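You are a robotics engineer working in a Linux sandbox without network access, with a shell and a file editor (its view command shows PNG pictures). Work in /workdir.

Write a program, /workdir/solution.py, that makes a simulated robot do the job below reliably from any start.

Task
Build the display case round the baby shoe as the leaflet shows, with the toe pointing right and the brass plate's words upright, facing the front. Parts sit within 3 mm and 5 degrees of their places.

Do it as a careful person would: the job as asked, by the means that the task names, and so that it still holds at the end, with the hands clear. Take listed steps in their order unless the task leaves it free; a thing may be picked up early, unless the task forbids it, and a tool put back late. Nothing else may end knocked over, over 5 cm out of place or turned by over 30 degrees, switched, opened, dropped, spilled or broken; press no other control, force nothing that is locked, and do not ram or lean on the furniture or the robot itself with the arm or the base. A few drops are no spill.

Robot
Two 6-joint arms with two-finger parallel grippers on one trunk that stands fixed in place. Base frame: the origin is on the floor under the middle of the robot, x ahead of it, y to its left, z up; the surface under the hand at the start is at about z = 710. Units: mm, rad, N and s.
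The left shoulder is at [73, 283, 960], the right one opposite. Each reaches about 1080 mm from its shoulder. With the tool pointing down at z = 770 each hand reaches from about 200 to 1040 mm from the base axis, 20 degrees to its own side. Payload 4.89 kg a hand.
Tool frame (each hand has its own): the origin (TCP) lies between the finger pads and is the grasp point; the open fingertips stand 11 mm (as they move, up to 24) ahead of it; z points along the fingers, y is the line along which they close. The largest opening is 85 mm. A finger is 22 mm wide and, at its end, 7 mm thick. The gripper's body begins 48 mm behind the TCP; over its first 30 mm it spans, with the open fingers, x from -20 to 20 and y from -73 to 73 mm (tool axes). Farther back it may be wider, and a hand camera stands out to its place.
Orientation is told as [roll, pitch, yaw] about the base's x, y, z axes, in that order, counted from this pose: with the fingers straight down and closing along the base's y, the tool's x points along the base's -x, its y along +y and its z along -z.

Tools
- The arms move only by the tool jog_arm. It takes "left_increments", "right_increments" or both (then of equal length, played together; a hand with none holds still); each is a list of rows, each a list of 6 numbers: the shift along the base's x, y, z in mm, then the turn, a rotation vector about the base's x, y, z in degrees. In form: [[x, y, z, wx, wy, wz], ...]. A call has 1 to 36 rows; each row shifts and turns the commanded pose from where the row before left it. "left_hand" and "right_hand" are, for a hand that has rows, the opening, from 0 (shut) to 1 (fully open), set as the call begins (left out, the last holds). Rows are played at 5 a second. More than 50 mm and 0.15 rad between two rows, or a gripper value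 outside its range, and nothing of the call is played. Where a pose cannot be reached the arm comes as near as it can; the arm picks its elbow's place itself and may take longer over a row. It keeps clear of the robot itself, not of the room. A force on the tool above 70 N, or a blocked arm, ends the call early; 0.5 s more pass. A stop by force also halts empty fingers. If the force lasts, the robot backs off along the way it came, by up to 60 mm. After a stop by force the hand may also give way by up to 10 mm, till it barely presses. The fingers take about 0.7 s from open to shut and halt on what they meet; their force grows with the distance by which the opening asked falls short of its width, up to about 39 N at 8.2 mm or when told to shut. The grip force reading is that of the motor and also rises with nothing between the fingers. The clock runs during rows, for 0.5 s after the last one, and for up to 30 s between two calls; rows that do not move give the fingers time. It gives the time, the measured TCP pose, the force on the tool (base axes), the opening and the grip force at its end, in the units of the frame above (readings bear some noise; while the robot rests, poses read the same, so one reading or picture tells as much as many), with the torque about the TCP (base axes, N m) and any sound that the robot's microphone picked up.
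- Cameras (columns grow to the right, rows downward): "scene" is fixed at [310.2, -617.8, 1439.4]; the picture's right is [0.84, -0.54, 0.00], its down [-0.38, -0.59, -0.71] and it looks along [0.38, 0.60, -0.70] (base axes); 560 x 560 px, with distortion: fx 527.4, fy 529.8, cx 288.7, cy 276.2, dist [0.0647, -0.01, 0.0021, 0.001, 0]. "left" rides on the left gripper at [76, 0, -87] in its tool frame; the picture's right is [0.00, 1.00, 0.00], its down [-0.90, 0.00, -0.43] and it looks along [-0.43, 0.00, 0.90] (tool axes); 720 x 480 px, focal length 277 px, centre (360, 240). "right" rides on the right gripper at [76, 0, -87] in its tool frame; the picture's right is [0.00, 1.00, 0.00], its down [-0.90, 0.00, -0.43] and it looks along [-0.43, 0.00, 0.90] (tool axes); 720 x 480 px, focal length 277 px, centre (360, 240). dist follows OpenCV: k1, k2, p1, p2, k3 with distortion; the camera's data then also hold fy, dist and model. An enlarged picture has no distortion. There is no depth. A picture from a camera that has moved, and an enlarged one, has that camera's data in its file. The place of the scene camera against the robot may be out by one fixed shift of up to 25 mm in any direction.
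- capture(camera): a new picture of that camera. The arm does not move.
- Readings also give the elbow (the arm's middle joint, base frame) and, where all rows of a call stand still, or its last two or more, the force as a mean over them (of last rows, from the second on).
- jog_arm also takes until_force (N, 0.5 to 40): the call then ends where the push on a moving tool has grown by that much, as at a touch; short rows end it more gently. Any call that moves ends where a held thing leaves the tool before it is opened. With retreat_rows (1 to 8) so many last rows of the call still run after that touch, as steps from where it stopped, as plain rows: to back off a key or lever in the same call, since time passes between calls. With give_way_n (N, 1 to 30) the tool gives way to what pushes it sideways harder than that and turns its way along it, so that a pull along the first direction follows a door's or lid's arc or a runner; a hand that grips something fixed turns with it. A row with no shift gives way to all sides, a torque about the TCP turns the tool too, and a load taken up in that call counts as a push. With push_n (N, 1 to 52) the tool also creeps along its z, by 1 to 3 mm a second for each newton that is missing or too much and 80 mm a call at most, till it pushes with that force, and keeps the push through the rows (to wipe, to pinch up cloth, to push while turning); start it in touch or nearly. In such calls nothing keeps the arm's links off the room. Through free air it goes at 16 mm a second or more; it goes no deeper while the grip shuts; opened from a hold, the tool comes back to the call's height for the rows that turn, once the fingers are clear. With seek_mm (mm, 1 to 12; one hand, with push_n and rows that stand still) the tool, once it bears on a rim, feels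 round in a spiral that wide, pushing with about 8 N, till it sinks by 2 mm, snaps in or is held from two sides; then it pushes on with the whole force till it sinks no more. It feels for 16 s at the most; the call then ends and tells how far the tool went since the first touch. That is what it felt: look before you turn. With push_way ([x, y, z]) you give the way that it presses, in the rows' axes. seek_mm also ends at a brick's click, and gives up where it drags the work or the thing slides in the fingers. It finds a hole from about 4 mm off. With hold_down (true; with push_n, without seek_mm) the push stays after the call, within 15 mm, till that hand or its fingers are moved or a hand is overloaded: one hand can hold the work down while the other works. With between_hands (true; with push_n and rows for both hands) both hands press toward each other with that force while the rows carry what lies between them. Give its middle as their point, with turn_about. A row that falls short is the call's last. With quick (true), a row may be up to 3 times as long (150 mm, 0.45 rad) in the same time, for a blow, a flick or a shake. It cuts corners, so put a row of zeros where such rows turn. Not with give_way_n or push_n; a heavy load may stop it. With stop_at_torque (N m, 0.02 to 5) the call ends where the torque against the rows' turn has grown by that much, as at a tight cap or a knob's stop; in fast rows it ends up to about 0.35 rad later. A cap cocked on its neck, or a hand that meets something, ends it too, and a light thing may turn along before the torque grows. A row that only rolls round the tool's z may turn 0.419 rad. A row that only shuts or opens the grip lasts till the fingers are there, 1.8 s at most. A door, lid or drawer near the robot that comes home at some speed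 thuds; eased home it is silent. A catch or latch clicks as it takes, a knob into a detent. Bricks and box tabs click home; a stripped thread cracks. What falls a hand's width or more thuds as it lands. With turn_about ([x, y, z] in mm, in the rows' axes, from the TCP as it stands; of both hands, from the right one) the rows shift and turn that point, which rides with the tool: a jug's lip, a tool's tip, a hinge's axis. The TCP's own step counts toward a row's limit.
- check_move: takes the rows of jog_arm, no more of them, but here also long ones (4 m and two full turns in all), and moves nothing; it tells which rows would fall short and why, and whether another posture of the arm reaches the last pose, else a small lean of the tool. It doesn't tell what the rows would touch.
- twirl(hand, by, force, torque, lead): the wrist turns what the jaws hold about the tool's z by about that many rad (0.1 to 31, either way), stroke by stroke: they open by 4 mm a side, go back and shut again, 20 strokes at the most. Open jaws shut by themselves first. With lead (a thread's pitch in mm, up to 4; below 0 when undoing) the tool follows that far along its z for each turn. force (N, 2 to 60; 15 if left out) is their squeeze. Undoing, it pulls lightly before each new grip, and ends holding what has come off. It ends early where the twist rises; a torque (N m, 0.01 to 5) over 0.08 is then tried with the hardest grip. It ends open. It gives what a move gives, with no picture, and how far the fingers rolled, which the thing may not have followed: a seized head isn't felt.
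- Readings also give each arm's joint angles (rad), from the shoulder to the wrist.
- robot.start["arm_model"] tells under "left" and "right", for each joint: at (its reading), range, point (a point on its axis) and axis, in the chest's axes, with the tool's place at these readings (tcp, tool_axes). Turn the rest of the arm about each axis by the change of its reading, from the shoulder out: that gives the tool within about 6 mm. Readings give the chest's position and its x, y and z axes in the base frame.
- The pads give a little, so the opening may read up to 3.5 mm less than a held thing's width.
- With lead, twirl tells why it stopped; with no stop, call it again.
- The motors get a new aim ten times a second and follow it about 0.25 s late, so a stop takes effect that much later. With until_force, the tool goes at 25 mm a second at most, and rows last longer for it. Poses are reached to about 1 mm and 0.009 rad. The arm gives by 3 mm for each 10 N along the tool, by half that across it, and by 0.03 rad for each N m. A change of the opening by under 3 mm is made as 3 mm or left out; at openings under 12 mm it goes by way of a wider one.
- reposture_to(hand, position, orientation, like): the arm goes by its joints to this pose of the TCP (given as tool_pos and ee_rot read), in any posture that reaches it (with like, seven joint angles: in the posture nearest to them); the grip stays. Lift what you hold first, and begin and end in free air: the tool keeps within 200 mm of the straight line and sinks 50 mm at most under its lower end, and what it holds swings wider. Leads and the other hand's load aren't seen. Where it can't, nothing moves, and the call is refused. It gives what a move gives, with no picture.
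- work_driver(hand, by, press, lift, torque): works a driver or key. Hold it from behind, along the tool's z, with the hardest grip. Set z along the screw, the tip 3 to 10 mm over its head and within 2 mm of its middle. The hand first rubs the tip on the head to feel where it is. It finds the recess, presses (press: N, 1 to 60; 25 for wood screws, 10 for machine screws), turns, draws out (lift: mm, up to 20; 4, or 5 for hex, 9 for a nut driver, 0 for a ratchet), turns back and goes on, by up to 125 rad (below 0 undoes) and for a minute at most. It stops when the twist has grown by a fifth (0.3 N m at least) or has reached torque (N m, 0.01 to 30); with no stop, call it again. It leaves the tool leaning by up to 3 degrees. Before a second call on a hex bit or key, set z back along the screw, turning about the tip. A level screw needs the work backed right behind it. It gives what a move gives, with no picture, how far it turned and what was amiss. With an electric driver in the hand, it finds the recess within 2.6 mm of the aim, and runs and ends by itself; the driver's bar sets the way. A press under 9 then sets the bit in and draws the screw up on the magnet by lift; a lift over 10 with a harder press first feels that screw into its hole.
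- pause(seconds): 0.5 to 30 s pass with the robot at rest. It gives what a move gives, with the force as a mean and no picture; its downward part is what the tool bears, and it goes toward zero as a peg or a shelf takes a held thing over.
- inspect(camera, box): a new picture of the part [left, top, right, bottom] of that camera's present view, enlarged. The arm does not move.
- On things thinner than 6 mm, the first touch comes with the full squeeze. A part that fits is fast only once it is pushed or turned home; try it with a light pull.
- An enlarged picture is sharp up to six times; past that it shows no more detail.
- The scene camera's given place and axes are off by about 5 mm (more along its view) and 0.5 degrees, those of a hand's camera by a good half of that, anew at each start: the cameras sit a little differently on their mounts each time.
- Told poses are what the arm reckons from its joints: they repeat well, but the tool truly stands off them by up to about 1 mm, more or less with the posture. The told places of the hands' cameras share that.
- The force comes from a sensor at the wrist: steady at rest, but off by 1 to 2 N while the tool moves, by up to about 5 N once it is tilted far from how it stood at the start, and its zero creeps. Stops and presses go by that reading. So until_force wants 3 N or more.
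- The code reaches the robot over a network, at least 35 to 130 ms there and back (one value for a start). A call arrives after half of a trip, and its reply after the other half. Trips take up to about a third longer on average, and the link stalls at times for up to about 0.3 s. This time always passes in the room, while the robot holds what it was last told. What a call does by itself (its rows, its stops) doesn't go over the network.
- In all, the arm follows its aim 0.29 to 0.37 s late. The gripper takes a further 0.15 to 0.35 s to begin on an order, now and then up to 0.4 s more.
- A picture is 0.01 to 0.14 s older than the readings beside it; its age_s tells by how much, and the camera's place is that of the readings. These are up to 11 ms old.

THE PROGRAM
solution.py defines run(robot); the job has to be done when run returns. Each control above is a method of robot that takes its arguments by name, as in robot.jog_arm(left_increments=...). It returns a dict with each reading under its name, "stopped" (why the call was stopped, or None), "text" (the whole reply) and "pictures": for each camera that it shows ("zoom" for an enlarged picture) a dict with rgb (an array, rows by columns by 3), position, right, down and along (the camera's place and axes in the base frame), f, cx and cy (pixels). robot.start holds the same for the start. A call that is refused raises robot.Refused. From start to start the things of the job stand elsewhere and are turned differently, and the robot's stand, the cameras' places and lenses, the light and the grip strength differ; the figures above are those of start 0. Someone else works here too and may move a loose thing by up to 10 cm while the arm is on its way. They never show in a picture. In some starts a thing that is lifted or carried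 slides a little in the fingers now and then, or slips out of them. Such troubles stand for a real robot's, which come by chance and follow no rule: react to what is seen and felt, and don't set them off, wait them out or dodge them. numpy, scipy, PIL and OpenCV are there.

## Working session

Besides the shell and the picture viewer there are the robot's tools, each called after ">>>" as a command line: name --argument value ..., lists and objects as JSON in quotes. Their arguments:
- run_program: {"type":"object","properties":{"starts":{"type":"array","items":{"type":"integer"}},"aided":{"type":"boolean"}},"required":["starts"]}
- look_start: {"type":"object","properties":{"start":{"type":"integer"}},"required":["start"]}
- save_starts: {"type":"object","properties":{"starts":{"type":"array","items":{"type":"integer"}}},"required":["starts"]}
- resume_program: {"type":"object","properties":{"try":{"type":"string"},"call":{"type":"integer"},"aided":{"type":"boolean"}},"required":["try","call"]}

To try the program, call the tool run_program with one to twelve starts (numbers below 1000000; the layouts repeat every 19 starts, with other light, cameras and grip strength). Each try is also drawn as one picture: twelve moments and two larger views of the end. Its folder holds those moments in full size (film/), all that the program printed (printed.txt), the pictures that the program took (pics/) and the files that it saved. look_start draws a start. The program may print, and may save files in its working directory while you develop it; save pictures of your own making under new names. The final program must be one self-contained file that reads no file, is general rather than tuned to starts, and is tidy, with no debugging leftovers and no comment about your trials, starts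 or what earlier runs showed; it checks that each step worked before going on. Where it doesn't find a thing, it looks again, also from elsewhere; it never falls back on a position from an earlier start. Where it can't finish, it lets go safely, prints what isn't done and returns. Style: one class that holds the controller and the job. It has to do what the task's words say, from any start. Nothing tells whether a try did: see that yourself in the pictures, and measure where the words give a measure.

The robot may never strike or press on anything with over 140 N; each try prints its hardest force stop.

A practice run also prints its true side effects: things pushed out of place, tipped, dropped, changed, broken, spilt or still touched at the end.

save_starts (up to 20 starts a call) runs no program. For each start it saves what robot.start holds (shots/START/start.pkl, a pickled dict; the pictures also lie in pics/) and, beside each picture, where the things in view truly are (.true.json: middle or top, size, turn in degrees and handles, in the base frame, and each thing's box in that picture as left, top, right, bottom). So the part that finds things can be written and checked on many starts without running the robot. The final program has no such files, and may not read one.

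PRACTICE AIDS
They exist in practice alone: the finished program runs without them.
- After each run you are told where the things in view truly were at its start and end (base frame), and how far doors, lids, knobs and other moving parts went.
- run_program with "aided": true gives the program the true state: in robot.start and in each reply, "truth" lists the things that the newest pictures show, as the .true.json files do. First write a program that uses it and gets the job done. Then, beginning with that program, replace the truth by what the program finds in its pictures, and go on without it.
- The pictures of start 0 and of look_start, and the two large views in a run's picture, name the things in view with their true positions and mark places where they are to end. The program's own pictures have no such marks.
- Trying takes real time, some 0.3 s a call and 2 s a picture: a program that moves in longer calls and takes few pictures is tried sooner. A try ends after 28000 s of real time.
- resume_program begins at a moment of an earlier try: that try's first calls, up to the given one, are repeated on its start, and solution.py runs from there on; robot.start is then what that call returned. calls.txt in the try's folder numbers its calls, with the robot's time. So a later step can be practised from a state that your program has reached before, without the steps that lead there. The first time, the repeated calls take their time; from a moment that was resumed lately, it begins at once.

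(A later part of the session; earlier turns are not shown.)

```bash
cd /workdir; cat src/00_head.py src/10_geometry.py src/20_shapes.py src/25_kit.py
```

```text
"""Builds the display case round the baby shoe."""
from collections import namedtuple
from functools import cache
from itertools import product
from types import SimpleNamespace

import cv2
import numpy as np
from numpy.linalg import inv, norm
from scipy.interpolate import CubicSpline
from scipy.ndimage import distance_transform_edt, gaussian_filter1d, maximum_filter, uniform_filter1d
from scipy.optimize import least_squares
from scipy.spatial.transform import Rotation

SIDE = {"left": 1, "right": -1}
OTHER = {"left": "right", "right": "left"}
FULL_OPENING, EMPTY_OPENING = 85.0, 1.2
ARM_STRETCH, WRIST_OFFSET, WRIST_LINK, WRIST_TO_TCP = 808.0, 127.0, 100.0, 242.0
MAX_TILT, MAX_ROLL = 62.0, 168.0
TABLE_HEIGHT, SAFE_HEIGHT, HEADROOM = 710.0, 866.0, 17.0
MAX_STEPS, MAX_SETBACKS, MAX_RESCUES = 160, 6, 10

Shape = namedtuple("Shape", "points ways faces solids spots")
Kind = namedtuple("Kind", "shape outline pressed bounds turns aliases entry grips spare_grips rests glazed")
Grip = namedtuple("Grip", "rank pose approach width opening shallow")
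View = namedtuple("View", "image pose f centre screens")
Fit = namedtuple("Fit", "pose support count")
Plan = namedtuple("Plan", "cost hand start grip end")
# ---------------------------------------------------------------- geometry

def frame(pos=(0, 0, 0), yaw=0.0, pitch=0.0, roll=0.0):
    """A 4x4 pose; the angles are degrees about the fixed x, y and z axes."""
    pose = np.eye(4)
    pose[:3, :3] = Rotation.from_euler("xyz", [roll, pitch, yaw], degrees=True).as_matrix()
    pose[:3, 3] = pos
    return pose


def nudge(delta):
    """The pose of a shift (mm) and a rotation vector (rad)."""
    pose = np.eye(4)
    pose[:3, :3] = Rotation.from_rotvec(delta[3:]).as_matrix()
    pose[:3, 3] = delta[:3]
    return pose


def delta_of(pose):
    return np.r_[pose[:3, 3], Rotation.from_matrix(pose[:3, :3]).as_rotvec()]


def apply(pose, points):
    return np.asarray(points, float) @ pose[:3, :3].T + pose[:3, 3]


def shifted(pose, shift):
    pose = pose.copy()
    pose[:3, 3] += shift
    return pose


def raised(pose, height):
    """The pose, lifted to the height if it is below it."""
    return shifted(pose, [0, 0, max(0.0, height - pose[2, 3])])


def backed(pose, distance=40.0):
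    """The pose of a hand, drawn back along the steepest way that lies in the plane of its pads."""
    way = [0, 0, 1] - pose[2, 1] * pose[:3, 1]
    return shifted(pose, distance * way / norm(way))


def alike(first, second, shift, turn):
    """Whether two poses are within so many mm and degrees of each other."""
    delta = delta_of(inv(first) @ second)
    return norm(delta[:3]) < shift and np.degrees(norm(delta[3:])) < turn


def between(start, end, pace):
    """Poses from one pose to another, at most the pace (mm) and 7.5 degrees apart."""
    a, b = (np.r_[p[:3, 3], Rotation.from_matrix(p[:3, :3]).as_euler("xyz", degrees=True)[::-1]] for p in (start, end))
    count = int(np.ceil(max(1, norm((b - a)[:3]) / pace, np.abs(b - a)[3:].sum() / 7.5)))
    return [frame(values[:3], *values[3:]) for values in np.linspace(a, b, count + 1)[1:]]


def yaw_of(pose):
    return np.degrees(np.arctan2(pose[1, 0], pose[0, 0]))


def tilt_of(pose):
    return np.degrees(np.arccos(np.clip(pose[2, 2], -1, 1)))


def wrap(angle, period=360.0):
    return (angle + period / 2) % period - period / 2


def path_edges(corners, z, closed=True):
    """The edges along a list of (x, y) corners at one height."""
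    points = [(x, y, z) for x, y in corners]
    return list(zip(points, points[1:] + points[:1] if closed else points[1:]))


def smooth_path(knots, steps, ends="natural"):
    return CubicSpline(np.arange(len(knots)), knots, bc_type=ends)(np.arange((len(knots) - 1) * steps + 1) / steps)


def rectangle(hx, hy, x=0.0, y=0.0):
    return [(x - hx, y - hy), (x + hx, y - hy), (x + hx, y + hy), (x - hx, y + hy)]


def uprights(corners, z0, z1):
    return [((x, y, z0), (x, y, z1)) for x, y in corners]


def solid(hx, hy, z0, z1, x=0.0, y=0.0):
    return (x - hx, y - hy, z0), (x + hx, y + hy, z1)


def corners_of(pose, solids, margin=0.0):
    """The corners of one box round all the boxes."""
    return apply(pose, list(product(*zip(solids[:, 0].min(0) - margin, solids[:, 1].max(0) + margin))))


def table_patch(centre, reach, height):
    """The corners of the room over a square of the table."""
    return corners_of(frame((*centre[:2], TABLE_HEIGHT)), np.array([solid(reach, reach, 0, height)]))


def inside(points, bodies, margin):
    """Which points lie within the margin of any of the bodies, each given as (pose, boxes)."""
    within = np.zeros(len(points), bool)
    for pose, boxes in bodies:
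        local = apply(inv(pose), points)[:, None]
        within |= ((local > boxes[:, 0] - margin) & (local < boxes[:, 1] + margin)).all(2).any(1)
    return within


def gap(first, second):
    """The room between two bodies; negative where they overlap."""
    a, b = first[0][:3, :3].T, second[0][:3, :3].T
    axes = np.vstack([a, b, np.cross(a[:, None], b).reshape(9, 3)])
    axes = axes[norm(axes, axis=1) > 0.05]
    axes = (axes / norm(axes, axis=1, keepdims=True)).T
    middles = [apply(pose, boxes.mean(1)) @ axes for pose, boxes in (first, second)]
    halves = [(boxes[:, 1] - boxes[:, 0]) / 2 @ np.abs(pose[:3, :3].T @ axes) for pose, boxes in (first, second)]
    return (np.abs(middles[0][:, None] - middles[1]) - halves[0][:, None] - halves[1]).max(2).min()


def block_edges(hx, hy, z0, z1, x=0.0, y=0.0):
    corners = rectangle(hx, hy, x, y)
    return path_edges(corners, z0) + path_edges(corners, z1) + uprights(corners, z0, z1)


def spots(colour, xs, ys, zs):
    """A grid of points that show a colour."""
    return [(*point, *colour) for point in product(xs, ys, zs)]


def make_shape(edges, solids, spacing, fine=None, paint=()):
    """Sample points along the edges (short ones more finely), with the boxes that can hide them."""
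    points, ways = [], []
    for a, b in np.array(edges, float):
        length = norm(b - a)
        count = max(1, round(length / (fine if fine and length < 8 else spacing)))
        points += [a + (b - a) * (k + 0.5) / count for k in range(count)]
        ways += [(b - a) / length] * count
    return Shape(np.array(points), np.array(ways), np.zeros((len(points), 3)),
                 np.array(solids, float).reshape(-1, 2, 3), np.array(paint, float).reshape(-1, 5))


# ---------------------------------------------------------------- the kit
# A part's frame has its origin in the middle of its underside, x from front to back and z up.
# The plinth's origin is the middle of the case, on top of the stone. Lengths are in mm.

BOARD_HEIGHT, PLINTH_HEIGHT, PAD_HEIGHT, POST_HEIGHT = 8.0, 24.0, 18.0, 100.0
LID_SKIRT, LID_REST = 6.0, 5.0
SOCKET_X, SOCKET_Y, SLOT_X = 50.0, 88.0, -78.0
SKIN = 0.04

# The kit comes on two boards, one by each hand: their racks (x, y, half length, height) and open places.
RACKS = {"left": ((25, 60, 30, 16), (25, -60, 30, 16), (75, 20, 53, 16), (125, 20, 53, 16)),
         "right": ((-115, -70, 25, 12),)}
RACK_SITES = [(side, (x, y, 0)) for side, racks in RACKS.items() for x, y, _, _ in racks]
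OPEN_SITES = [("left", (-105, y, 0)) for y in (-55, 0, 55)] + [("right", (x, y, 0)) for x, y in ((-75, 45), (-45, -45))]
LID_SITE = ("right", (80, 0, LID_REST))

# Colours as log(red / green) and log(green / blue).
STONE, BRASS, PLY, OAK, WALNUT = (0.01, 0.02), (0.25, 0.95), (0.11, 0.31), (0.29, 0.45), (0.3, 0.48)
FELT, CANVAS, LACE, GLASS, BLUE = (0.7, -0.06), (0.14, 0.84), (0.06, 0.12), (-0.1, 0.03), (-0.3, -0.22)


def plinth_shape():
    """The brass fittings: four sockets, the frame for the pad and the slot for the plate."""
    outer, mouth, inner, slit = 12.45, 10.53, 9.35, 2.8
    edges, solids = [], [solid(80, 112, -PLINTH_HEIGHT, -2, -8)]
    for sx, sy in rectangle(1, 1):
        def placed(corners):
            return [(sx * (SOCKET_X + x), sy * (SOCKET_Y + y)) for x, y in corners]
        for r, z in ((outer, 0), (outer, 9.9), (mouth, 9.9), (inner, 8.6), (inner, 0)):
            edges += path_edges(placed([(-r, slit), (-r, r), (r, r), (r, -r), (slit, -r)]), z, False)
            edges += path_edges(placed([(-r, -slit), (-r, -r), (-slit, -r)]), z, False)
        for r, top in ((mouth, 9.9), (inner, 8.6)):
            for wall in (((r, -outer), (outer, outer)), ((-outer, r), (outer, outer)),
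                         ((-outer, slit), (-r, outer)), ((-outer, -outer), (-r, -slit)),
                         ((slit, -outer), (outer, -r)), ((-outer, -outer), (-slit, -r))):
                ends = np.array(placed(wall))
                solids.append(((*ends.min(0), 0), (*ends.max(0), top)))
    for x, hx, hy, top in ((0, 32.78, 70.78, 4.9), (SLOT_X, 5.05, 38.75, 8.9)):
        for inset, z in ((0, 0), (0, top), (1.63, top), (3.12, top - 1.6), (3.12, 0)):
            edges += path_edges(rectangle(hx - inset, hy - inset, x), z)
        for wall, z in ((1.63, top), (3.12, top - 1.6)):
            for side in (-1, 1):
                solids += [solid(wall / 2, hy, 0, z, x + side * (hx - wall / 2)),
                           solid(hx, wall / 2, 0, z, x, side * (hy - wall / 2))]
    paint = spots(STONE, (-75, -50, -20, 0, 20, 50), (-55, 55), [0]) + spots(STONE, (-75, -20, 20), (-95, 95), [0])
    return make_shape(edges, solids, 3.0, paint=paint)


def stone_shape():
    """The plinth as it shows from afar."""
    fittings = plinth_shape()
    edges = path_edges(rectangle(80, 112, -8), -1) + path_edges(rectangle(32, 70), 4)
    edges += path_edges(rectangle(5, 38, SLOT_X), 8)
    for x, y in rectangle(SOCKET_X, SOCKET_Y):
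        edges += path_edges(rectangle(12, 12, x, y), 8)
    return make_shape(edges, fittings.solids[:1], 10.0, paint=fittings.spots)


def board_shape(side):
    edges, rails = path_edges(rectangle(150, 120), 0), []
    for x, y, half, height in RACKS[side]:
        edges += path_edges(rectangle(8.1, half, x, y), height)
        rails += [solid(3, half, 0, height, x + offset, y) for offset in (-5.1, 5.1)]
    if side == LID_SITE[0]:
        rails += [solid(40, 5, 0, LID_REST + LID_SKIRT, LID_SITE[1][0], y) for y in (-60, 60)]
    paint = spots(PLY, (-140, -70, -10), (-105, -60, 0, 60, 105), [0]) + spots(PLY, (50, 100), (-112, 112), [0])
    return make_shape(edges, rails, 10.0, paint=paint)


def post_shape():
    """A square post with bevelled ends and a groove in each side; the grooves flare out at the top."""
    core, groove, mouth, crown, half, bevel = 5.03, 1.83, 3.03, 8.03, 9.0, 2.0
    edges, solids = [], [solid(core, core, 0, POST_HEIGHT)]
    for sx, sy in rectangle(1, 1):
        def rib(low, high):
            return [(sx * x, sy * y) for x, y in ((core, low), (high, low), (high, high), (low, high), (low, core))]
        for low, end, shoulder in ((groove, 0, bevel), (mouth, POST_HEIGHT, POST_HEIGHT - bevel)):
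            edges += path_edges([(sx * core, 0), *rib(low, crown), (0, sy * core)], end, False)
            edges += path_edges(rib(groove, half)[1:4], shoulder, False)
            edges += [((*a, shoulder), (*b, end)) for a, b in zip(rib(groove, half)[1:4], rib(low, crown)[1:4])]
        edges += uprights(rib(groove, half)[1:4], bevel, POST_HEIGHT - bevel)
        for low, high, z0, z1 in ((groove, crown, 0, bevel), (groove, half, bevel, POST_HEIGHT - bevel),
                                  (mouth, crown, 0, POST_HEIGHT)):
            size, middle = (high - low) / 2, (high + low) / 2
            solids.append(solid(size, size, z0, z1, sx * middle, sy * middle))
    faces, ribs = (-9.1, 9.1), (-5.5, 5.5)
    paint = spots(WALNUT, faces, ribs, (20, 50, 80)) + spots(WALNUT, ribs, faces, (20, 50, 80))
    return make_shape(edges, solids, 4.0, 1.5, paint + spots(WALNUT, (-3, 3), (-3, 3), (0, POST_HEIGHT)))


def guide_shape(mouth):
    """The edges of the plinth or of its posts round the corners at which a part enters its place."""
    pieces = [(plinth_shape(), (0, 0, 0))]
    if mouth[:, 2].max() > POST_HEIGHT / 2:
        pieces = [(post_shape(), (x, y, 0)) for x, y in rectangle(SOCKET_X, SOCKET_Y)]
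    moved = [shape._replace(points=shape.points + at, solids=shape.solids + at) for shape, at in pieces]
    whole = Shape(*map(np.concatenate, zip(*moved)))
    near = ((whole.points > mouth.min(0) - 25) & (whole.points < mouth.max(0) + 25)).all(1)
    return whole._replace(points=whole.points[near], ways=whole.ways[near], faces=whole.faces[near])


def shoe_shape(squash=1.0):
    """The sole, the rim of the opening and the tongue with its label; the toe points along -y.
    The sole shows only on the side that faces the eye. A grip squashes the shoe across its width."""
    welt = smooth_path([(0.3, -59.5), (16.3, -53.3), (24.5, -38.4), (23.5, -20.6), (15.7, 1.9), (15.1, 23.8),
                        (15.7, 43.7), (8.6, 55.6), (0.8, 57.5), (-7.9, 56.2), (-16, 45.5), (-17.8, 23.6),
                        (-20.5, 3.8), (-25.3, -19), (-22.7, -37.8), (-13, -52.6), (0.3, -59.5)], 6, "periodic")
    welt = np.c_[welt, 11.9 + 3 * np.maximum(0, (-welt[:, 1] - 15) / 45) ** 2]
    outward = np.cross(np.gradient(welt, axis=0), [0, 0, 1])
    sole = welt + 1.3 * outward / norm(outward, axis=1, keepdims=True) - [0, 0, 10.2]
    rim = smooth_path([(13.7, 23.9, 34.9), (13.7, 35.8, 33.8), (9.6, 49.2, 39.5), (0.8, 52.8, 42.4),
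                       (-10.2, 49.4, 39.8), (-14.2, 35.7, 33.7), (-14.4, 24.5, 34.8)], 5)
    tongue = smooth_path([(13.4, 22.9, 43.4), (7.6, 22.6, 47.7), (-0.2, 23.1, 49.6), (-9, 22.7, 47.8),
                          (-15.3, 22.8, 43.4)], 3)
    label = [(4.6, 10.7, 41.9), (4.2, 17.7, 46.7), (-6.6, 17.7, 46.7), (-6.2, 10.7, 41.9)]
    paint = spots(CANVAS, (-12, 0, 12), (-48, -38, -28), [23]) + spots(LACE, [0], (-15, -10), [32])
    paint += spots(LACE, (-8, 0, 8), (4, 21), [43]) + spots(STONE, (-6, 6), (32, 44), [38])
    paint += spots(LACE, (-6, 6), (-40, 0, 40), [0])
    solids = [solid(13, 51, 0, 17), solid(20, 15, 0, 19, 0, -28),
              solid(13, 32, 0, 28, -1, 18), solid(12, 9, 0, 39, -1, 12)]
    edges = [edge for path in (welt, sole, rim, tongue, label) for edge in zip(path, path[1:])]
    shape = make_shape(edges, solids, 2.5, paint=paint)
    _, y, z = shape.points.T
    slope = np.where(z < 8, -0.2, np.interp(y, [-35, -15, 20], [0.8, 0.3, 0.0]))
    faces = (np.cross(shape.ways, [0, 0, 1]) + slope[:, None] * [0, 0, 1]) * (z < 20)[:, None]
    return shape._replace(points=shape.points * [squash, 1, 1], faces=faces)


def pad_shape():
    edges = path_edges(rectangle(28.6, 66.6), 0.4) + path_edges(rectangle(28.6, 66.6), PAD_HEIGHT - 0.4)
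    paint = spots(FELT, (-22, 0, 22), np.linspace(-60, 60, 5), (0, PAD_HEIGHT))
    return make_shape(edges + uprights(rectangle(28.6, 66.6), 1, PAD_HEIGHT - 1),
                      [solid(28.6, 66.6, 0.4, PAD_HEIGHT - 0.4)], 3.0, paint=paint)


def sheet_shape(half, height, colour):
    """A sheet, 3 mm thick. Glass is clear but for its rim."""
    edges = block_edges(1.5, half, 0, height)
    paint = spots(colour, [0], np.linspace(-0.9, 0.9, 7) * half, [height])
    if colour == GLASS:
        rim = [solid(1.5, SKIN, 0, height, 0, y) for y in (-half, half)]
        return make_shape(edges, rim + [solid(1.5, half, z - SKIN, z + SKIN) for z in (0, height)], 3.0, 0.75, paint)
    paint += spots(colour, (-1.6, 1.6), np.linspace(-0.9, 0.9, 5) * half, (0.6 * height, 0.9 * height))
    return make_shape(edges, [solid(1.5, half, 0, height)], 3.0, 0.75, paint)


def lid_shape():
    """The lid has a skirt that reaches down round the posts, and a round knob."""
    ring = np.array([(np.cos(a), np.sin(a)) for a in np.arange(16) * np.pi / 8])
    edges = path_edges(rectangle(64.2, 101.9), 13.9) + path_edges(10 * ring, 37.1) + path_edges(12.1 * ring, 35.1)
    edges += [((x, -99.5, 0), (x, 99.5, 0)) for x in (-64.5, 64.5)]
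    edges += [((-61.5, y, 0), (61.5, y, 0)) for y in (-102.5, 102.5)]
    paint = spots(OAK, (-55, -30, 30, 55), np.linspace(-92, 92, 5), [14])
    return make_shape(edges, [solid(64.2, 101.9, 0, 13.9), solid(8.4, 8.4, 13.9, 35)], 4.0, paint=paint)


def fingertip_lead(opening):
    """How far the fingertips stand ahead of the grasp point."""
    return np.sqrt(57.5 ** 2 - (opening / 2 - 5.7) ** 2) - 33.0


@cache
def hand_solids(opening):
    """Boxes round the gripper, the camera's first. The hand's frame has z toward the wrist and
    y along the jaws' travel; the camera is on its -x side."""
    half, tip = opening / 2, -fingertip_lead(opening)
    solids = [solid(20, 18, 90, 128, -86), solid(20, 38, 60, 90), solid(38, 38, 85, 295), solid(12, 18, 85, 135, 47)]
    knuckles = np.linspace(half + 32, max(64 + half / 4, half + 32), 5)
    finger = [(11, half, half + 8, tip, tip + 20), (11.5, half, half + 14, tip + 20, tip + 38),
              (13.5, half, half + 22, tip + 38, tip + 45), (13.5, half, half + 32, tip + 45, tip + 60),
              (19.5, half, half + 14, tip + 40, 48), (19.5, min(half, 7), half + 14, 48, 85)]
    finger += [(11, half + 14, knuckles[k], tip + 46 + 8 * k, 95) for k in range(1, 5)]
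    for (depth, inner, outer, z0, z1), side in product(finger, (-1, 1)):
        solids.append(solid(depth, (outer - inner) / 2, z0, z1, 0, side * (outer + inner) / 2))
    return np.array(solids, float)


def wrist_solids(side):
    """Boxes round the two links behind the hand."""
    return np.array([solid(100, 44, -44, 44, -45), solid(44, 118, -44, 44, -WRIST_LINK, side * WRIST_OFFSET / 2)])


def grips(anchors, width, pitches, bites=(12,), skews=(0,), yaws=(0,), play=14):
    """Grips, best first. At an anchor the jaws close along its y, and the fingertips reach past it by the bite.
    With a skew the hand comes in rolled against the part, which then swings into line as it is lifted."""
    found = []
    for rank, (bite, skew, pitch, anchor) in enumerate(product(bites, skews, pitches, anchors)):
        depth = bite + 11 * abs(np.sin(np.radians(pitch)))
        middle = frame((0, 0, depth / 2 - fingertip_lead(width)))
        opening = width + play + (depth + 1) * abs(np.tan(np.radians(skew)))
        for yaw in yaws:
            pose = anchor @ frame(pitch=pitch) @ frame((0, 0, fingertip_lead(width) - bite), yaw)
            found.append(Grip(rank, pose, pose @ middle @ frame(roll=skew) @ inv(middle), width, opening, False))
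    return found


def rated(candidates, bounds):
    """Those grips that get hold of the part, ranked by how much of it the pads cover and how well it balances."""
    middle, found = corners_of(np.eye(4), bounds).mean(0), []
    for grip in candidates:
        tip = -fingertip_lead(grip.width)
        cover = -gap((grip.pose, np.array([solid(11, 100, tip, tip + 37)])), (np.eye(4), bounds))
        if cover > 1.2:
            rank = 20 / min(cover, 20) + tilt_of(inv(grip.pose) @ grip.approach) / 10
            rank += norm(apply(grip.pose, [0, 0, tip]) - middle) / 40
            found.append(grip._replace(rank=rank, shallow=cover < 4))
    return found


def turns(yaws, rolls=(0,), height=0.0):
    """Turns about a part's middle; a roll of 180 puts it upside down."""
    return [frame((0, 0, height * roll / 180), yaw, 0, roll) for roll, yaw in product(rolls, yaws)]


def postures(pitches=(0,), rolls=(0,), yaws=range(0, 360, 30)):
    return [frame((0, 0, 0), *angles) for angles in product(yaws, pitches, rolls)]


def kind(shape, bounds, **traits):
    """A sort of thing. outline: what a search looks for; pressed: its shape in a grip; bounds: the room it takes;
    turns: those that leave it the same; aliases: those that only a close look tells apart; entry: the height over
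    its seat at which it enters; grips: those to fit it with; spare_grips: those to take it up from any pose;
    rests: groups of sites and postures to set it down in, best first; glazed: whether it is clear."""
    bounds = np.array(bounds, float)
    plain = Kind(shape, shape, shape, bounds, turns([0]), turns([0]), 0.0, [], [], [], False)._replace(**traits)
    return plain._replace(spare_grips=rated(plain.spare_grips, bounds))


def box_kind(shape, hx, hy, height, **traits):
    outline = make_shape(block_edges(hx, hy, 0, height), [], 3.0, paint=shape.spots)
    return kind(shape, [solid(hx, hy, 0, height)], outline=outline, **traits)


def rim_anchors(half, height):
    """Anchors along the top edge and one side edge of a sheet."""
    top = [frame((0, y, height), -90) for y in np.linspace(10 - half, half - 10, round(half / 15))]
    side = [frame((0, half, z), -90, -90) for z in np.linspace(10, height - 10, max(1, round(height / 30)))]
    return top + side


def rim_grips(anchors):
    return (grips(anchors, 3, range(-60, 61, 15), (20, 10, 3), play=10)
            + grips(anchors, 3, range(-45, 46, 15), (14, 8, 4), (-36, -24, -12, 12, 24, 36), play=6))


def pane_kind(half, colour, offsets):
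    return box_kind(sheet_shape(half, 99, colour), 1.5, half, 99,
                    turns=turns((0, 180), (0, 180), 99), entry=POST_HEIGHT,
                    grips=grips([frame((0, y, 86), -90) for y in offsets], 3, (-25, -35, -12)),
                    spare_grips=rim_grips(rim_anchors(half, 99)), glazed=colour == GLASS,
                    rests=[(RACK_SITES[:4], postures(yaws=[0])), (RACK_SITES[:4], postures(rolls=[90], yaws=[0]))])


def plate_kind():
    flips = turns((0, 180), (0, 180), 32)
    by_its_ends = grips([frame((0, 0, z)) for z in (8, 16, 24)], 70, range(-165, 181, 15), range(-10, 13, 2),
                        yaws=(0, 180), play=11)
    by_its_rim = rim_grips([flip @ anchor for flip, anchor in product(flips, rim_anchors(35, 32))])
    return box_kind(sheet_shape(35, 32, BRASS), 1.5, 35, 32, aliases=flips, entry=9,
                    grips=grips([frame((0, 0, 30.5))], 3, [0], yaws=(-90, 90)),
                    spare_grips=by_its_ends + by_its_rim,
                    rests=[(RACK_SITES, postures(yaws=(0, 180))),
                           (OPEN_SITES, postures([90], yaws=(-105, 105)) + postures([-90], yaws=(-75, 75))),
                           (RACK_SITES, postures(rolls=(-90, 90), yaws=(0, 180)))])


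def post_kind():
    return box_kind(post_shape(), 9, 9, POST_HEIGHT, turns=turns(range(0, 360, 90)), entry=10,
                    aliases=turns([0], (0, 180), POST_HEIGHT),
                    grips=grips([frame((0, 0, 86))], 18, (-25, -35, -12, -45)),
                    spare_grips=grips([frame((0, 0, z)) for z in range(14, 87, 18)], 18, range(-165, 181, 15),
                                      (12, 7, 3, 0, -4), play=10),
                    rests=[(OPEN_SITES, postures(yaws=(0, 30, 60))), (OPEN_SITES, postures([90], yaws=(-105, 105)))])


def pad_kind():
    across = grips([frame((0, y, 9)) for y in range(-54, 55, 18)], 58, range(-90, 91, 15), (6, 0, -5))
    by_its_faces = grips([frame((29, y, 9), 90, 0, 90) for y in (-30, 0, 30)], PAD_HEIGHT, (-30, 0, 30), [20])
    return kind(pad_shape(), [solid(29, 67, 0, PAD_HEIGHT)], turns=turns((0, 180), (0, 180), PAD_HEIGHT), entry=5,
                grips=grips([frame((0, y, 19.4), -90) for y in (0, -12, 12, -24, 24, -36, 36)], 58, [0]),
                spare_grips=across + by_its_faces,
                rests=[(OPEN_SITES, postures(yaws=(-30, 0, 30))), (OPEN_SITES, postures([45]))])


def shoe_kind():
    by_its_waist = [grip for yaw in (-90, 90)
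                    for grip in grips([frame((-1.4, y, 19), yaw) for y in (0, 12)], 41.5, (0, -15), play=24)]
    across = grips([frame((-2, y, 19)) for y in (0, 12, 30)], 39, range(-165, 181, 15),
                   (12, 4), (-15, 0, 15), (0, 180), 26)
    by_its_sole = grips([frame((0, y, 18), yaw, 0, 90) for y, yaw in product((-15, 0), (-90, 90))], 36, (-30, 0, 30),
                        (12, 4), (-15, 0, 15), (0, 180), 34)
    return kind(shoe_shape(), [solid(26.5, 30, 0, 30, 0, -30), solid(20, 30, 0, 50, -1, 30)], pressed=shoe_shape(0.95),
                grips=by_its_waist, spare_grips=across + by_its_sole,
                rests=[(OPEN_SITES, postures()), (OPEN_SITES, postures((-30, 30)) + postures(rolls=(-35, 35))),
                       (OPEN_SITES, postures(rolls=(-70, 70)))])


def lid_kind():
    return kind(lid_shape(), [solid(64.5, 102.5, 0, 14), solid(12, 12, 14, 37)], turns=turns((0, 180)),
                aliases=turns([0], (0, 180), 14), entry=LID_SKIRT,
                grips=[grip for yaw in (0, 90) for grip in grips([frame((0, 0, 31), yaw)], 24, (-20, -30, -8))],
                spare_grips=grips([frame((0, 0, 31), yaw) for yaw in range(0, 180, 15)], 24,
                                  range(-50, 51, 10), (12, 6)),
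                rests=[([LID_SITE], postures(yaws=(-20, 0, 20))), ([LID_SITE], postures((-20, 0, 20), (-20, 0, 20)))])


def thing(name, sort, stage=1, place=None, home=None):
    """One thing, with its step in the leaflet, its place on the plinth and the site where it comes packed."""
    return SimpleNamespace(name=name, kind=sort, stage=stage, place=place, home=home,
                           pose=None, lost=True, fitted=False, rescues=0)


def is_sheet(item):
    return item.kind.bounds[0, 1, 0] - item.kind.bounds[0, 0, 0] < 4


def is_pane(item):
    return item.kind.entry == POST_HEIGHT


def make_plinth():
    fittings = [solid(12.5, 12.5, 0, 10, x, y) for x, y in rectangle(SOCKET_X, SOCKET_Y)]
    fittings += [solid(32.8, 70.8, 0, 5), solid(5, 38.8, 0, 9, SLOT_X), solid(80, 112, -PLINTH_HEIGHT, 0, -8)]
    return thing("plinth", kind(plinth_shape(), fittings, outline=stone_shape()))


def make_board(side):
    shape = board_shape(side)
    return thing(f"{side} board", kind(shape, [*shape.solids, solid(150, 120, -BOARD_HEIGHT, 0)]))


def make_parts():
    """The parts in the leaflet's order."""
    post, short_pane = post_kind(), pane_kind(44.5, GLASS, (5,))
    return [thing("felt pad", pad_kind(), 2, frame(), ("left", (-110, -35, 0))),
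            thing("brass plate", plate_kind(), 2, frame((SLOT_X, 0, 0)), RACK_SITES[4]),
            thing("baby shoe", shoe_kind(), 3, frame((0, 0, PAD_HEIGHT))),
            thing("back right post", post, 4, frame((SOCKET_X, -SOCKET_Y, 0)), ("left", (-40, -90, 0))),
            thing("back left post", post, 4, frame((SOCKET_X, SOCKET_Y, 0)), ("left", (-40, -30, 0))),
            thing("front right post", post, 4, frame((-SOCKET_X, -SOCKET_Y, 0)), ("left", (-40, 30, 0))),
            thing("front left post", post, 4, frame((-SOCKET_X, SOCKET_Y, 0)), ("left", (-40, 90, 0))),
            thing("long pane", pane_kind(82.5, GLASS, (30, 10)), 5, frame((-SOCKET_X, 0, 0)), RACK_SITES[2]),
            thing("back panel", pane_kind(82.5, BLUE, (30, 10)), 5, frame((SOCKET_X, 0, 0)), RACK_SITES[3]),
            thing("right pane", short_pane, 6, frame((0, -SOCKET_Y, 0), 90), RACK_SITES[1]),
            thing("left pane", short_pane, 6, frame((0, SOCKET_Y, 0), 90), RACK_SITES[0]),
            thing("lid", lid_kind(), 7, frame((0, 0, POST_HEIGHT - LID_SKIRT)), LID_SITE)]
```

```bash
cd /workdir; cat src/40_base.py src/50_find.py
```

```text
# ---------------------------------------------------------------- the job

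class CaseBuilder:
    """Drives both arms and builds the case. A step that goes wrong raises RuntimeError and is tried anew."""

    def __init__(self, robot):
        self.robot = robot
        self.reading = robot.start
        self.mounts = {hand: [] for hand in SIDE}
        self.lens_offset = {hand: np.eye(4) for hand in SIDE}
        self.table = {hand: TABLE_HEIGHT for hand in SIDE}
        self.lens = {hand: robot.start["pictures"][hand] for hand in SIDE}
        for hand in SIDE:
            self.note_camera(hand, self.lens[hand])
        self.plinth, self.boards, self.parts = make_plinth(), {side: make_board(side) for side in SIDE}, make_parts()
        self.plate, self.shoe, self.posts, self.lid = self.parts[1], self.parts[2], self.parts[3:7], self.parts[-1]
        self.bases = [self.plinth, *self.boards.values()]
        self.things = self.bases + self.parts
        self.unsurveyed = ["right", "left"]
        self.doubtful = []
        self.held = None
        self.failed_grips = []
        self.slid_from = {}

    # ------------------------------------------------------------ moving

    def read_pose(self, hand):
        roll, pitch, yaw = np.degrees(self.reading[f"{hand}_ee_rot"])
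        return frame(self.reading[f"{hand}_tool_pos"], yaw, pitch, roll)

    def opening(self, hand):
        return self.reading[f"{hand}_grip_width"]

    def upthrust(self, hand):
        return self.reading[f"{hand}_contact_force"][2]

    def play(self, hand, rows, **options):
        """Plays rows in as many calls as they need; tells whether all of them ran in full."""
        for k in range(0, len(rows), 36):
            self.reading = self.robot.jog_arm(**{f"{hand}_increments": rows[k:k + 36]}, **options)
            if self.reading["stopped"] or any(key.startswith(f"{hand} hand ") for key in self.reading):
                return False
        return True

    def move(self, hand, *goals, pace=40.0, **options):
        """Moves through the goals at the pace (mm a row) and lets the arm settle."""
        rows, pose = [], self.read_pose(hand)
        for goal in goals:
            for step in between(pose, goal, pace):
                turn = Rotation.from_matrix(step[:3, :3] @ pose[:3, :3].T).as_rotvec(degrees=True)
                rows.append(np.r_[step[:3, 3] - pose[:3, 3], turn].tolist())
                pose = step
        return self.play(hand, rows + [[0.0] * 6] * 2, **options)

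    def shift(self, hand, offset, **options):
        return self.move(hand, shifted(self.read_pose(hand), offset), **options)

    def steer(self, hand, goal, point=(0, 0, 0), **options):
        """Brings a point that rides with the hand to where the goal puts it.
        A turn too small for the arm to make is left out."""
        now = self.read_pose(hand)
        if norm(delta_of(inv(now) @ goal)[3:]) < 0.008:
            return self.shift(hand, apply(goal, point) - apply(now, point), **options)
        return self.move(hand, goal, **options)

    def set_jaws(self, hand, opening):
        self.play(hand, [[0.0] * 6] * 4, **{f"{hand}_hand": float(np.clip(opening / FULL_OPENING, 0, 1))})

    def aloft(self, hand, pose):
        """The pose, lifted till hand and wrist pass over everything."""
        lowest = min(corners_of(at, box[None])[:, 2].min() for at, boxes in self.arm(hand, pose, 20) for box in boxes)
        tops = [corners_of(item.pose, item.kind.bounds)[:, 2].max() + 12 for item in self.known()]
        return shifted(pose, [0, 0, max(lowest, SAFE_HEIGHT, *tops) - lowest])

    def drawn_in(self, hand, pose):
        """The pose, or else the first one on the way toward the shoulder that is in reach."""
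        way = (self.shoulder(hand) - pose[:3, 3]) * [1, 1, 0]
        poses = (shifted(pose, distance * way / norm(way)) for distance in range(0, 150, 4))
        return next((nearer for nearer in poses if self.in_reach(hand, nearer)), pose)

    def cross(self, hand, *goals):
        """Lifts a hand to a safe height and takes it to poses at or above that."""
        poses = [self.drawn_in(hand, self.aloft(hand, pose)) for pose in (self.read_pose(hand), *goals)]
        if not self.move(hand, *poses):
            raise RuntimeError(f"the {hand} arm was stopped on its way")

    def park(self, hand):
        rest = frame((420, SIDE[hand] * 520, 1000))
        if not alike(self.read_pose(hand), rest, 10, 5):
            self.cross(hand, rest)

    def travel(self, hand, goal):
        self.park(OTHER[hand])
        self.cross(hand, goal)

    def shoulder(self, hand):
        return np.add(self.robot.start["chest position"], self.robot.start["arm_model"][hand]["point"][0])

    def wrist(self, hand, pose):
        """The pose of the link behind the hand: x runs along it to the hand, y along the elbow's axis."""
        wrist = shifted(pose, WRIST_TO_TCP * pose[:3, 2])
        x, y, _ = wrist[:3, 3] - self.shoulder(hand)
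        heading = np.arctan2(y, x) + SIDE[hand] * np.arcsin(min(1, WRIST_OFFSET / np.hypot(x, y)))
        forward = np.array([np.cos(heading), np.sin(heading), 0])
        return frame(wrist[:3, 3], *np.degrees([heading, np.arctan2(forward @ pose[:3, 2], pose[2, 2])]))

    def arm(self, hand, pose, opening):
        """The bodies of a hand and its wrist."""
        return [(pose, hand_solids(round(opening))), (self.wrist(hand, pose), wrist_solids(SIDE[hand]))]

    def in_reach(self, hand, pose):
        wrist, yaw = self.wrist(hand, pose), yaw_of(pose)
        stretch = norm(apply(wrist, [-WRIST_LINK, SIDE[hand] * WRIST_OFFSET, 0]) - self.shoulder(hand))
        roll = yaw + wrap(-yaw_of(inv(pose) @ wrist) - yaw)
        return max(abs(yaw), abs(roll)) < MAX_ROLL and tilt_of(pose) < MAX_TILT and stretch <= ARM_STRETCH

    # ------------------------------------------------------------ looking

    def note_camera(self, hand, picture):
        """Gives the camera's told pose, and notes how it sits on the hand."""
        pose = frame(picture["position"])
        pose[:3, :3] = Rotation.from_matrix(np.stack([picture[k] for k in ("right", "down", "along")], 1)).as_matrix()
        if len(self.mounts[hand]) < 12:
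            self.mounts[hand].append(inv(self.read_pose(hand)) @ pose)
        return pose

    def mount(self, hand):
        """The camera's true pose in the hand's frame."""
        first = self.mounts[hand][0]
        return first @ nudge(np.mean([delta_of(inv(first) @ m) for m in self.mounts[hand]], 0)) @ self.lens_offset[hand]

    def look(self, hand, points):
        """A picture from the hand's camera, enlarged on the points to at most four pixels a millimetre."""
        lens = self.lens[hand]
        size = np.array(lens["rgb"].shape[1::-1])
        whole = View(None, self.read_pose(hand) @ self.mount(hand), lens["f"], np.array([lens["cx"], lens["cy"]]), ())
        pixels, depths = project(whole, points)
        low, high = np.clip([pixels.min(0) - 8, pixels.max(0) + 8], 0, size)
        share = np.clip(max(*(high - low) / size, lens["f"] / np.median(depths) / 4), 1 / 6, 1)
        span = np.minimum(np.ceil(share * size / [3, 2]) * [3, 2], size)
        corner = np.clip(np.rint((low + high - span) / 2), 0, size - span)
        picture = self.robot.inspect(camera=hand, box=[int(v) for v in (*corner, *(corner + span))])["pictures"]["zoom"]
        pose = self.note_camera(hand, picture) @ self.lens_offset[hand]
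        image = cv2.GaussianBlur(picture["rgb"].astype(np.float32), (0, 0), 0.7)
        screens = [(pose @ inv(self.mount(hand)), hand_solids(self.opening(hand))[1:]),
                   (self.read_pose(OTHER[hand]), hand_solids(self.opening(OTHER[hand])))]
        return View(image, pose, picture["f"], np.array([picture["cx"], picture["cy"]]) - 0.5, screens)

    def vantage(self, hand, point, distance, yaw=0.0, pitch=0.0):
        """A pose in reach that shows the point clear of the fingers; if need be the hand leans back, and turns less."""
        for share, farther, lean in product((1, 0.8, 0.6, 0.3), (0, 100), range(0, 45, 3)):
            pose = frame((0, 0, 0), share * yaw, pitch - lean)
            pose[:3, 3] = point - apply(pose @ self.mount(hand), (distance + farther) * np.array([0, -0.26, 0.966]))
            if self.in_reach(hand, pose) and self.in_reach(hand, self.aloft(hand, pose)):
                return pose
        raise RuntimeError(f"the {hand} camera cannot be brought to look there")

    def look_round(self, points, distance):
        """Pictures of the points from several sides."""
        middle = np.mean(points, 0)
        hand, poses, views = self.nearer_hand(middle), [], []
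        for yaw, pitch in ((100, -20), (50, -25), (0, 0), (0, -35), (-50, -25), (-95, -20)):
            pose = self.vantage(hand, middle, distance, -SIDE[hand] * yaw, pitch)
            if not any(alike(pose, other, 30, 10) for other in poses):
                self.travel(hand, pose)
                if not poses:
                    self.set_jaws(hand, FULL_OPENING)
                poses.append(pose)
                views.append(self.look(hand, points))
        return views

    def nearer_hand(self, point):
        return "left" if point[1] > (0 if self.plinth.pose is None else self.plinth.pose[1, 3] / 2) else "right"

    # ------------------------------------------------------------ finding things

    def known(self, *apart):
        """The things that stand somewhere and whose poses can be trusted."""
        names = [item.name for item in apart] + ([self.held.part.name] if self.held else [])
        return [item for item in self.things if not item.lost and item.name not in names]

    def screens(self, *items):
        """What may hide the items."""
        held = [self.held.part] if self.held and self.held.part is not items[0] else []
        return [(other.pose, other.kind.shape.solids) for other in self.known(*items) + held]

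    def bodies(self, *apart):
        return [(item.pose, item.kind.bounds) for item in self.known(*apart)]

    @staticmethod
    def lose(item, reason):
        """Marks a thing to be searched for, and gives the error to raise."""
        item.lost, item.fitted = True, False
        return RuntimeError(f"the {item.name} {reason}")

    def bears(self, base, part):
        """Whether the part is built on the plinth or stands on a board."""
        if base is self.plinth:
            return part.fitted
        return (np.abs(apply(inv(base.pose), part.pose[:3, 3])) < [150, 120, 7]).all()

    def note(self, item, pose):
        """Notes a thing's pose; what the plinth or a board bears goes with it."""
        if item.place is None and item.pose is not None:
            for part in self.known(*self.bases):
                if self.bears(item, part):
                    part.pose = pose @ inv(item.pose) @ part.pose
        item.pose, item.lost = pose, False

    def match(self, view, item, guess, slack, rise):
        """The pose of a resting thing within the slack (mm) of the guess and within the rise of its height,
        or None if the view doesn't show it. A sheet may lean in its rack."""
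        shape, others = item.kind.shape, self.screens(item)
        pivot = inv(guess) @ frame(guess[:3, 3], yaw_of(guess))
        radius = norm(apply(inv(pivot), shape.points)[:, :2], axis=1).max()
        turn, lean = min(0.14, slack / radius), 0.08 if is_sheet(item) and not item.fitted else 0.004
        spans = {0: (slack, slack / 10), 1: (slack, slack / 10), 2: (rise, rise / 2),
                 4: (lean, 0.02), 5: (turn, turn / 5)}
        pose = sweep([view], shape, guess, pivot, spans, others)
        fit = refine([view], shape, pose, pivot, np.array([slack, slack, rise, 0.004, lean, turn]) / 2, others, guess)
        return fit.pose if self.convincing(view, item, fit, others) else None

    def convincing(self, view, item, fit, others):
        """Whether the edges fit, and the colours too unless nearly all edges do or the hand shades the thing."""
        if fit.count < 25 or fit.support < 0.62:
            return False
        return (fit.support > 0.9 or self.held is not None and item is self.held.part
                or paint_match(view, item.kind.shape, fit.pose, others) >= 0.25)

    def recognise(self, hand, item, guess, slack=6.0):
        """Looks for a thing at about the guess, from where the hand is, and notes its pose."""
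        rise = 0.3 if item is self.shoe else slack / 2
        levels = self.table[hand] + np.array([0, BOARD_HEIGHT, BOARD_HEIGHT + LID_REST])
        drop = min(corners_of(guess, item.kind.bounds)[:, 2].min() - levels, key=abs)
        if item is not self.plinth and abs(drop) < 4 and tilt_of(guess) < 2:
            guess, rise = shifted(guess, [0, 0, -drop]), 0.3
        pose = self.match(self.look(hand, corners_of(guess, item.kind.bounds, slack)), item, guess, slack, rise)
        if pose is not None:
            self.note(item, pose)
        return pose is not None

    def confirm(self, hand, item, slack=3.0):
        if not self.recognise(hand, item, item.pose, slack):
            raise self.lose(item, "is not where it should be")

    def scan(self, hand, item, centre, reach):
        """Searches round a point for the plinth, a board or the upright shoe, from where the hand is."""
        view = self.look(hand, table_patch(centre, reach, 80))
        height = self.table[hand] + (PLINTH_HEIGHT if item is self.plinth else BOARD_HEIGHT)
        yaws = range(0, 360, 4) if item is self.shoe else range(-60, 61, 2)
        others = self.bodies(item, *(self.bases if item is self.shoe else self.parts))
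        guesses = search(view, item.kind.outline, centre, reach, [frame((0, 0, height), yaw) for yaw in yaws], 12)
        guesses = [guess for guess in guesses if all(gap((guess, item.kind.bounds), other) > -3 for other in others)]
        return any(self.recognise(hand, item, guess, 8.0) for guess in guesses[:4])

    def follow_loose(self, views, centre):
        """Looks after the loose parts round a point, which a falling part may have pushed aside or over."""
        for part in self.known(*self.bases):
            if not part.fitted and norm(part.pose[:2, 3] - centre[:2]) < 135:
                fit = hone(views, part.kind.shape, part.pose, self.screens(part))
                part.lost = fit.count > 100 and fit.support < 0.6
                if is_sheet(part) and fit.support > 0.78:
                    part.pose = fit.pose

    def locate(self, part, centre):
        """Searches round a point for a part that may lie any way round, and then looks at it closely."""
        wide = self.look_round(table_patch(centre, 135, 70), 330)
        self.follow_loose(wide, centre)
        shape, others, rivals = part.kind.shape, self.screens(part), self.bodies(part, *self.bases)

        def plausible(fit, views, support):
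            return (fit.support > support and fit.count > 100
                    and inside(apply(fit.pose, shape.points), rivals, 1.5).mean() < 0.65
                    and np.mean([paint_match(view, shape, fit.pose, others) for view in views]) > 0.22)

        def merit(fit):
            return lettering(close, shape, fit.pose, others) if part is self.plate else fit.count * (fit.support - 0.5)

        guesses = hunt(wide, part.kind.outline, centre, 170, self.bodies(part))
        if part.pose is not None:
            guesses.append(part.pose)
        fits = sorted((hone(wide, shape, guess, others) for guess in guesses), key=lambda fit: -fit.support)
        for rough in [fit for fit in fits if plausible(fit, wide, 0.78)][:2]:
            close = self.look_round(corners_of(rough.pose, part.kind.bounds, 8), 300)
            fits = [hone(close, shape, rough.pose @ alias, others) for alias in part.kind.aliases]
            if best := max((fit for fit in fits if plausible(fit, close, 0.75)), key=merit, default=None):
                self.note(part, min((best.pose @ turn for turn in part.kind.turns), key=tilt_of))
                part.fitted = self.in_place(part)
                return True
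        return False

    def find(self, item):
        """Searches where the thing was last seen and then the whole table."""
        areas = [(x, y) for y in (0, 240, -240, 480, -480) for x in (850, 620)]
        if item.pose is not None:
            areas = [item.pose[:2, 3], *sorted(areas, key=lambda area: norm(area - item.pose[:2, 3]))]
        for centre in areas:
            if item.place is not None:
                if self.locate(item, centre):
                    return
                continue
            hand = self.nearer_hand(centre)
            for yaw in (0, 50):
                self.travel(hand, self.vantage(hand, [*centre, TABLE_HEIGHT + 20], 450, -SIDE[hand] * yaw))
                self.set_jaws(hand, FULL_OPENING)
                if self.scan(hand, item, centre, 230):
                    return
        raise RuntimeError(f"the {item.name} is nowhere to be seen")

    def calibrate(self, hand):
        """Finds how the camera really sits on the hand, from views of the plinth from several sides.
        A view that disagrees with the others is left out."""
        shape, sights = self.plinth.kind.shape, []
        for yaw, pitch in ((0, -25), (0, 0), (45, 0), (90, 0), (80, -25), (40, -25)):
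            self.travel(hand, self.vantage(hand, apply(self.plinth.pose, [-10, 0, 0]), 300, -SIDE[hand] * yaw, pitch))
            view = self.look(hand, apply(self.plinth.pose, shape.points))
            rough = self.match(view, self.plinth, self.plinth.pose, 10.0, 5.0)
            if rough is not None:
                fit = refine([view], shape, rough, np.eye(4), np.array([5, 5, 5, 0.02, 0.02, 0.02]))
                sights.append((view.pose, fit.pose))

        def misses(x):
            return np.concatenate([delta_of(inv(frame(x[6:9], x[9])) @ camera @ nudge(x[:6]) @ inv(camera) @ seen)
                                   * [1, 1, 1, 200, 200, 200] for camera, seen in sights] + [x[:3] / 20])

        while len(sights) >= 4:
            result = least_squares(misses, np.r_[np.zeros(6), self.plinth.pose[:3, 3], yaw_of(self.plinth.pose)])
            worst = np.abs(result.fun[:-3]).argmax()
            if abs(result.fun[worst]) < (1.2 if len(sights) > 4 else 2.0):
                self.lens_offset[hand] = self.lens_offset[hand] @ nudge(result.x[:6])
                self.note(self.plinth, frame(result.x[6:9], result.x[9]))
                self.table[hand] = result.x[8] - PLINTH_HEIGHT
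                return
            del sights[worst // 6]
        raise self.lose(self.plinth, f"is not seen alike from all sides by the {hand} camera")

    def survey(self, hand):
        """Calibrates a hand's camera on the plinth and finds the board on its side, with the parts on it."""
        self.calibrate(hand)
        board, centre = self.boards[hand], apply(self.plinth.pose, [-60, SIDE[hand] * 300, 0])
        self.travel(hand, frame((centre[0] - 130, centre[1] - SIDE[hand] * 30, 1060), 0, -12))
        if not self.scan(hand, board, centre, 220):
            self.find(board)
        packed = [part for part in self.parts if part.home and part.home[0] == hand]
        for part in packed:
            self.note(part, board.pose @ frame(part.home[1]))
        for part in packed:
            part.lost = not self.recognise(hand, part, part.pose)
        if self.shoe.lost:
            self.scan(hand, self.shoe, board.pose[:2, 3], 180)

    def in_place(self, part):
        """Whether the part was last seen in its place. Only the shoe has nothing to guide it there and must be
        judged finely. Heights are seen less well, and the ends of a pane are hidden in the grooves."""
        middle = frame(corners_of(np.eye(4), part.kind.bounds).mean(0))
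        finely = part is self.shoe and not self.posts[0].fitted
        leeway = [1.9, 1.9, 3] if finely else [2.8, 8 if is_pane(part) else 2.8, 4]
        seat = self.plinth.pose @ part.place
        misses = [delta_of(inv(seat @ turn @ middle) @ part.pose @ middle) for turn in part.kind.turns]
        return any(norm(miss[:3] / leeway) < 1 and np.degrees(norm(miss[3:])) < (3 if finely else 4) for miss in misses)

    def review(self, base):
        """Looks whether the plinth or a board, and the parts on and round it, are still where they were."""
        hand, middle = self.nearer_hand(base.pose[:3, 3]), apply(base.pose, [0, 0, 30])
        self.travel(hand, self.vantage(hand, middle, 380, yaw_of(base.pose) - SIDE[hand] * 30, -10))
        self.set_jaws(hand, FULL_OPENING)
        self.confirm(hand, base, 6.0)
        eye = (self.read_pose(hand) @ self.mount(hand))[:3, 3]
        for part in self.known(*self.bases):
            nearest = min(self.known(*self.parts), key=lambda other: norm((other.pose - part.pose)[:2, 3]))
            points = apply(part.pose, part.kind.shape.points)
            covered = np.any([hidden(eye, points, *screen, 1.0) for screen in self.screens(part)], 0).mean() > 0.6
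            if nearest is not base or covered:
                continue
            if not self.recognise(hand, part, part.pose, 3.0) or (part.fitted and not self.in_place(part)):
                part.lost, part.fitted = True, False
```

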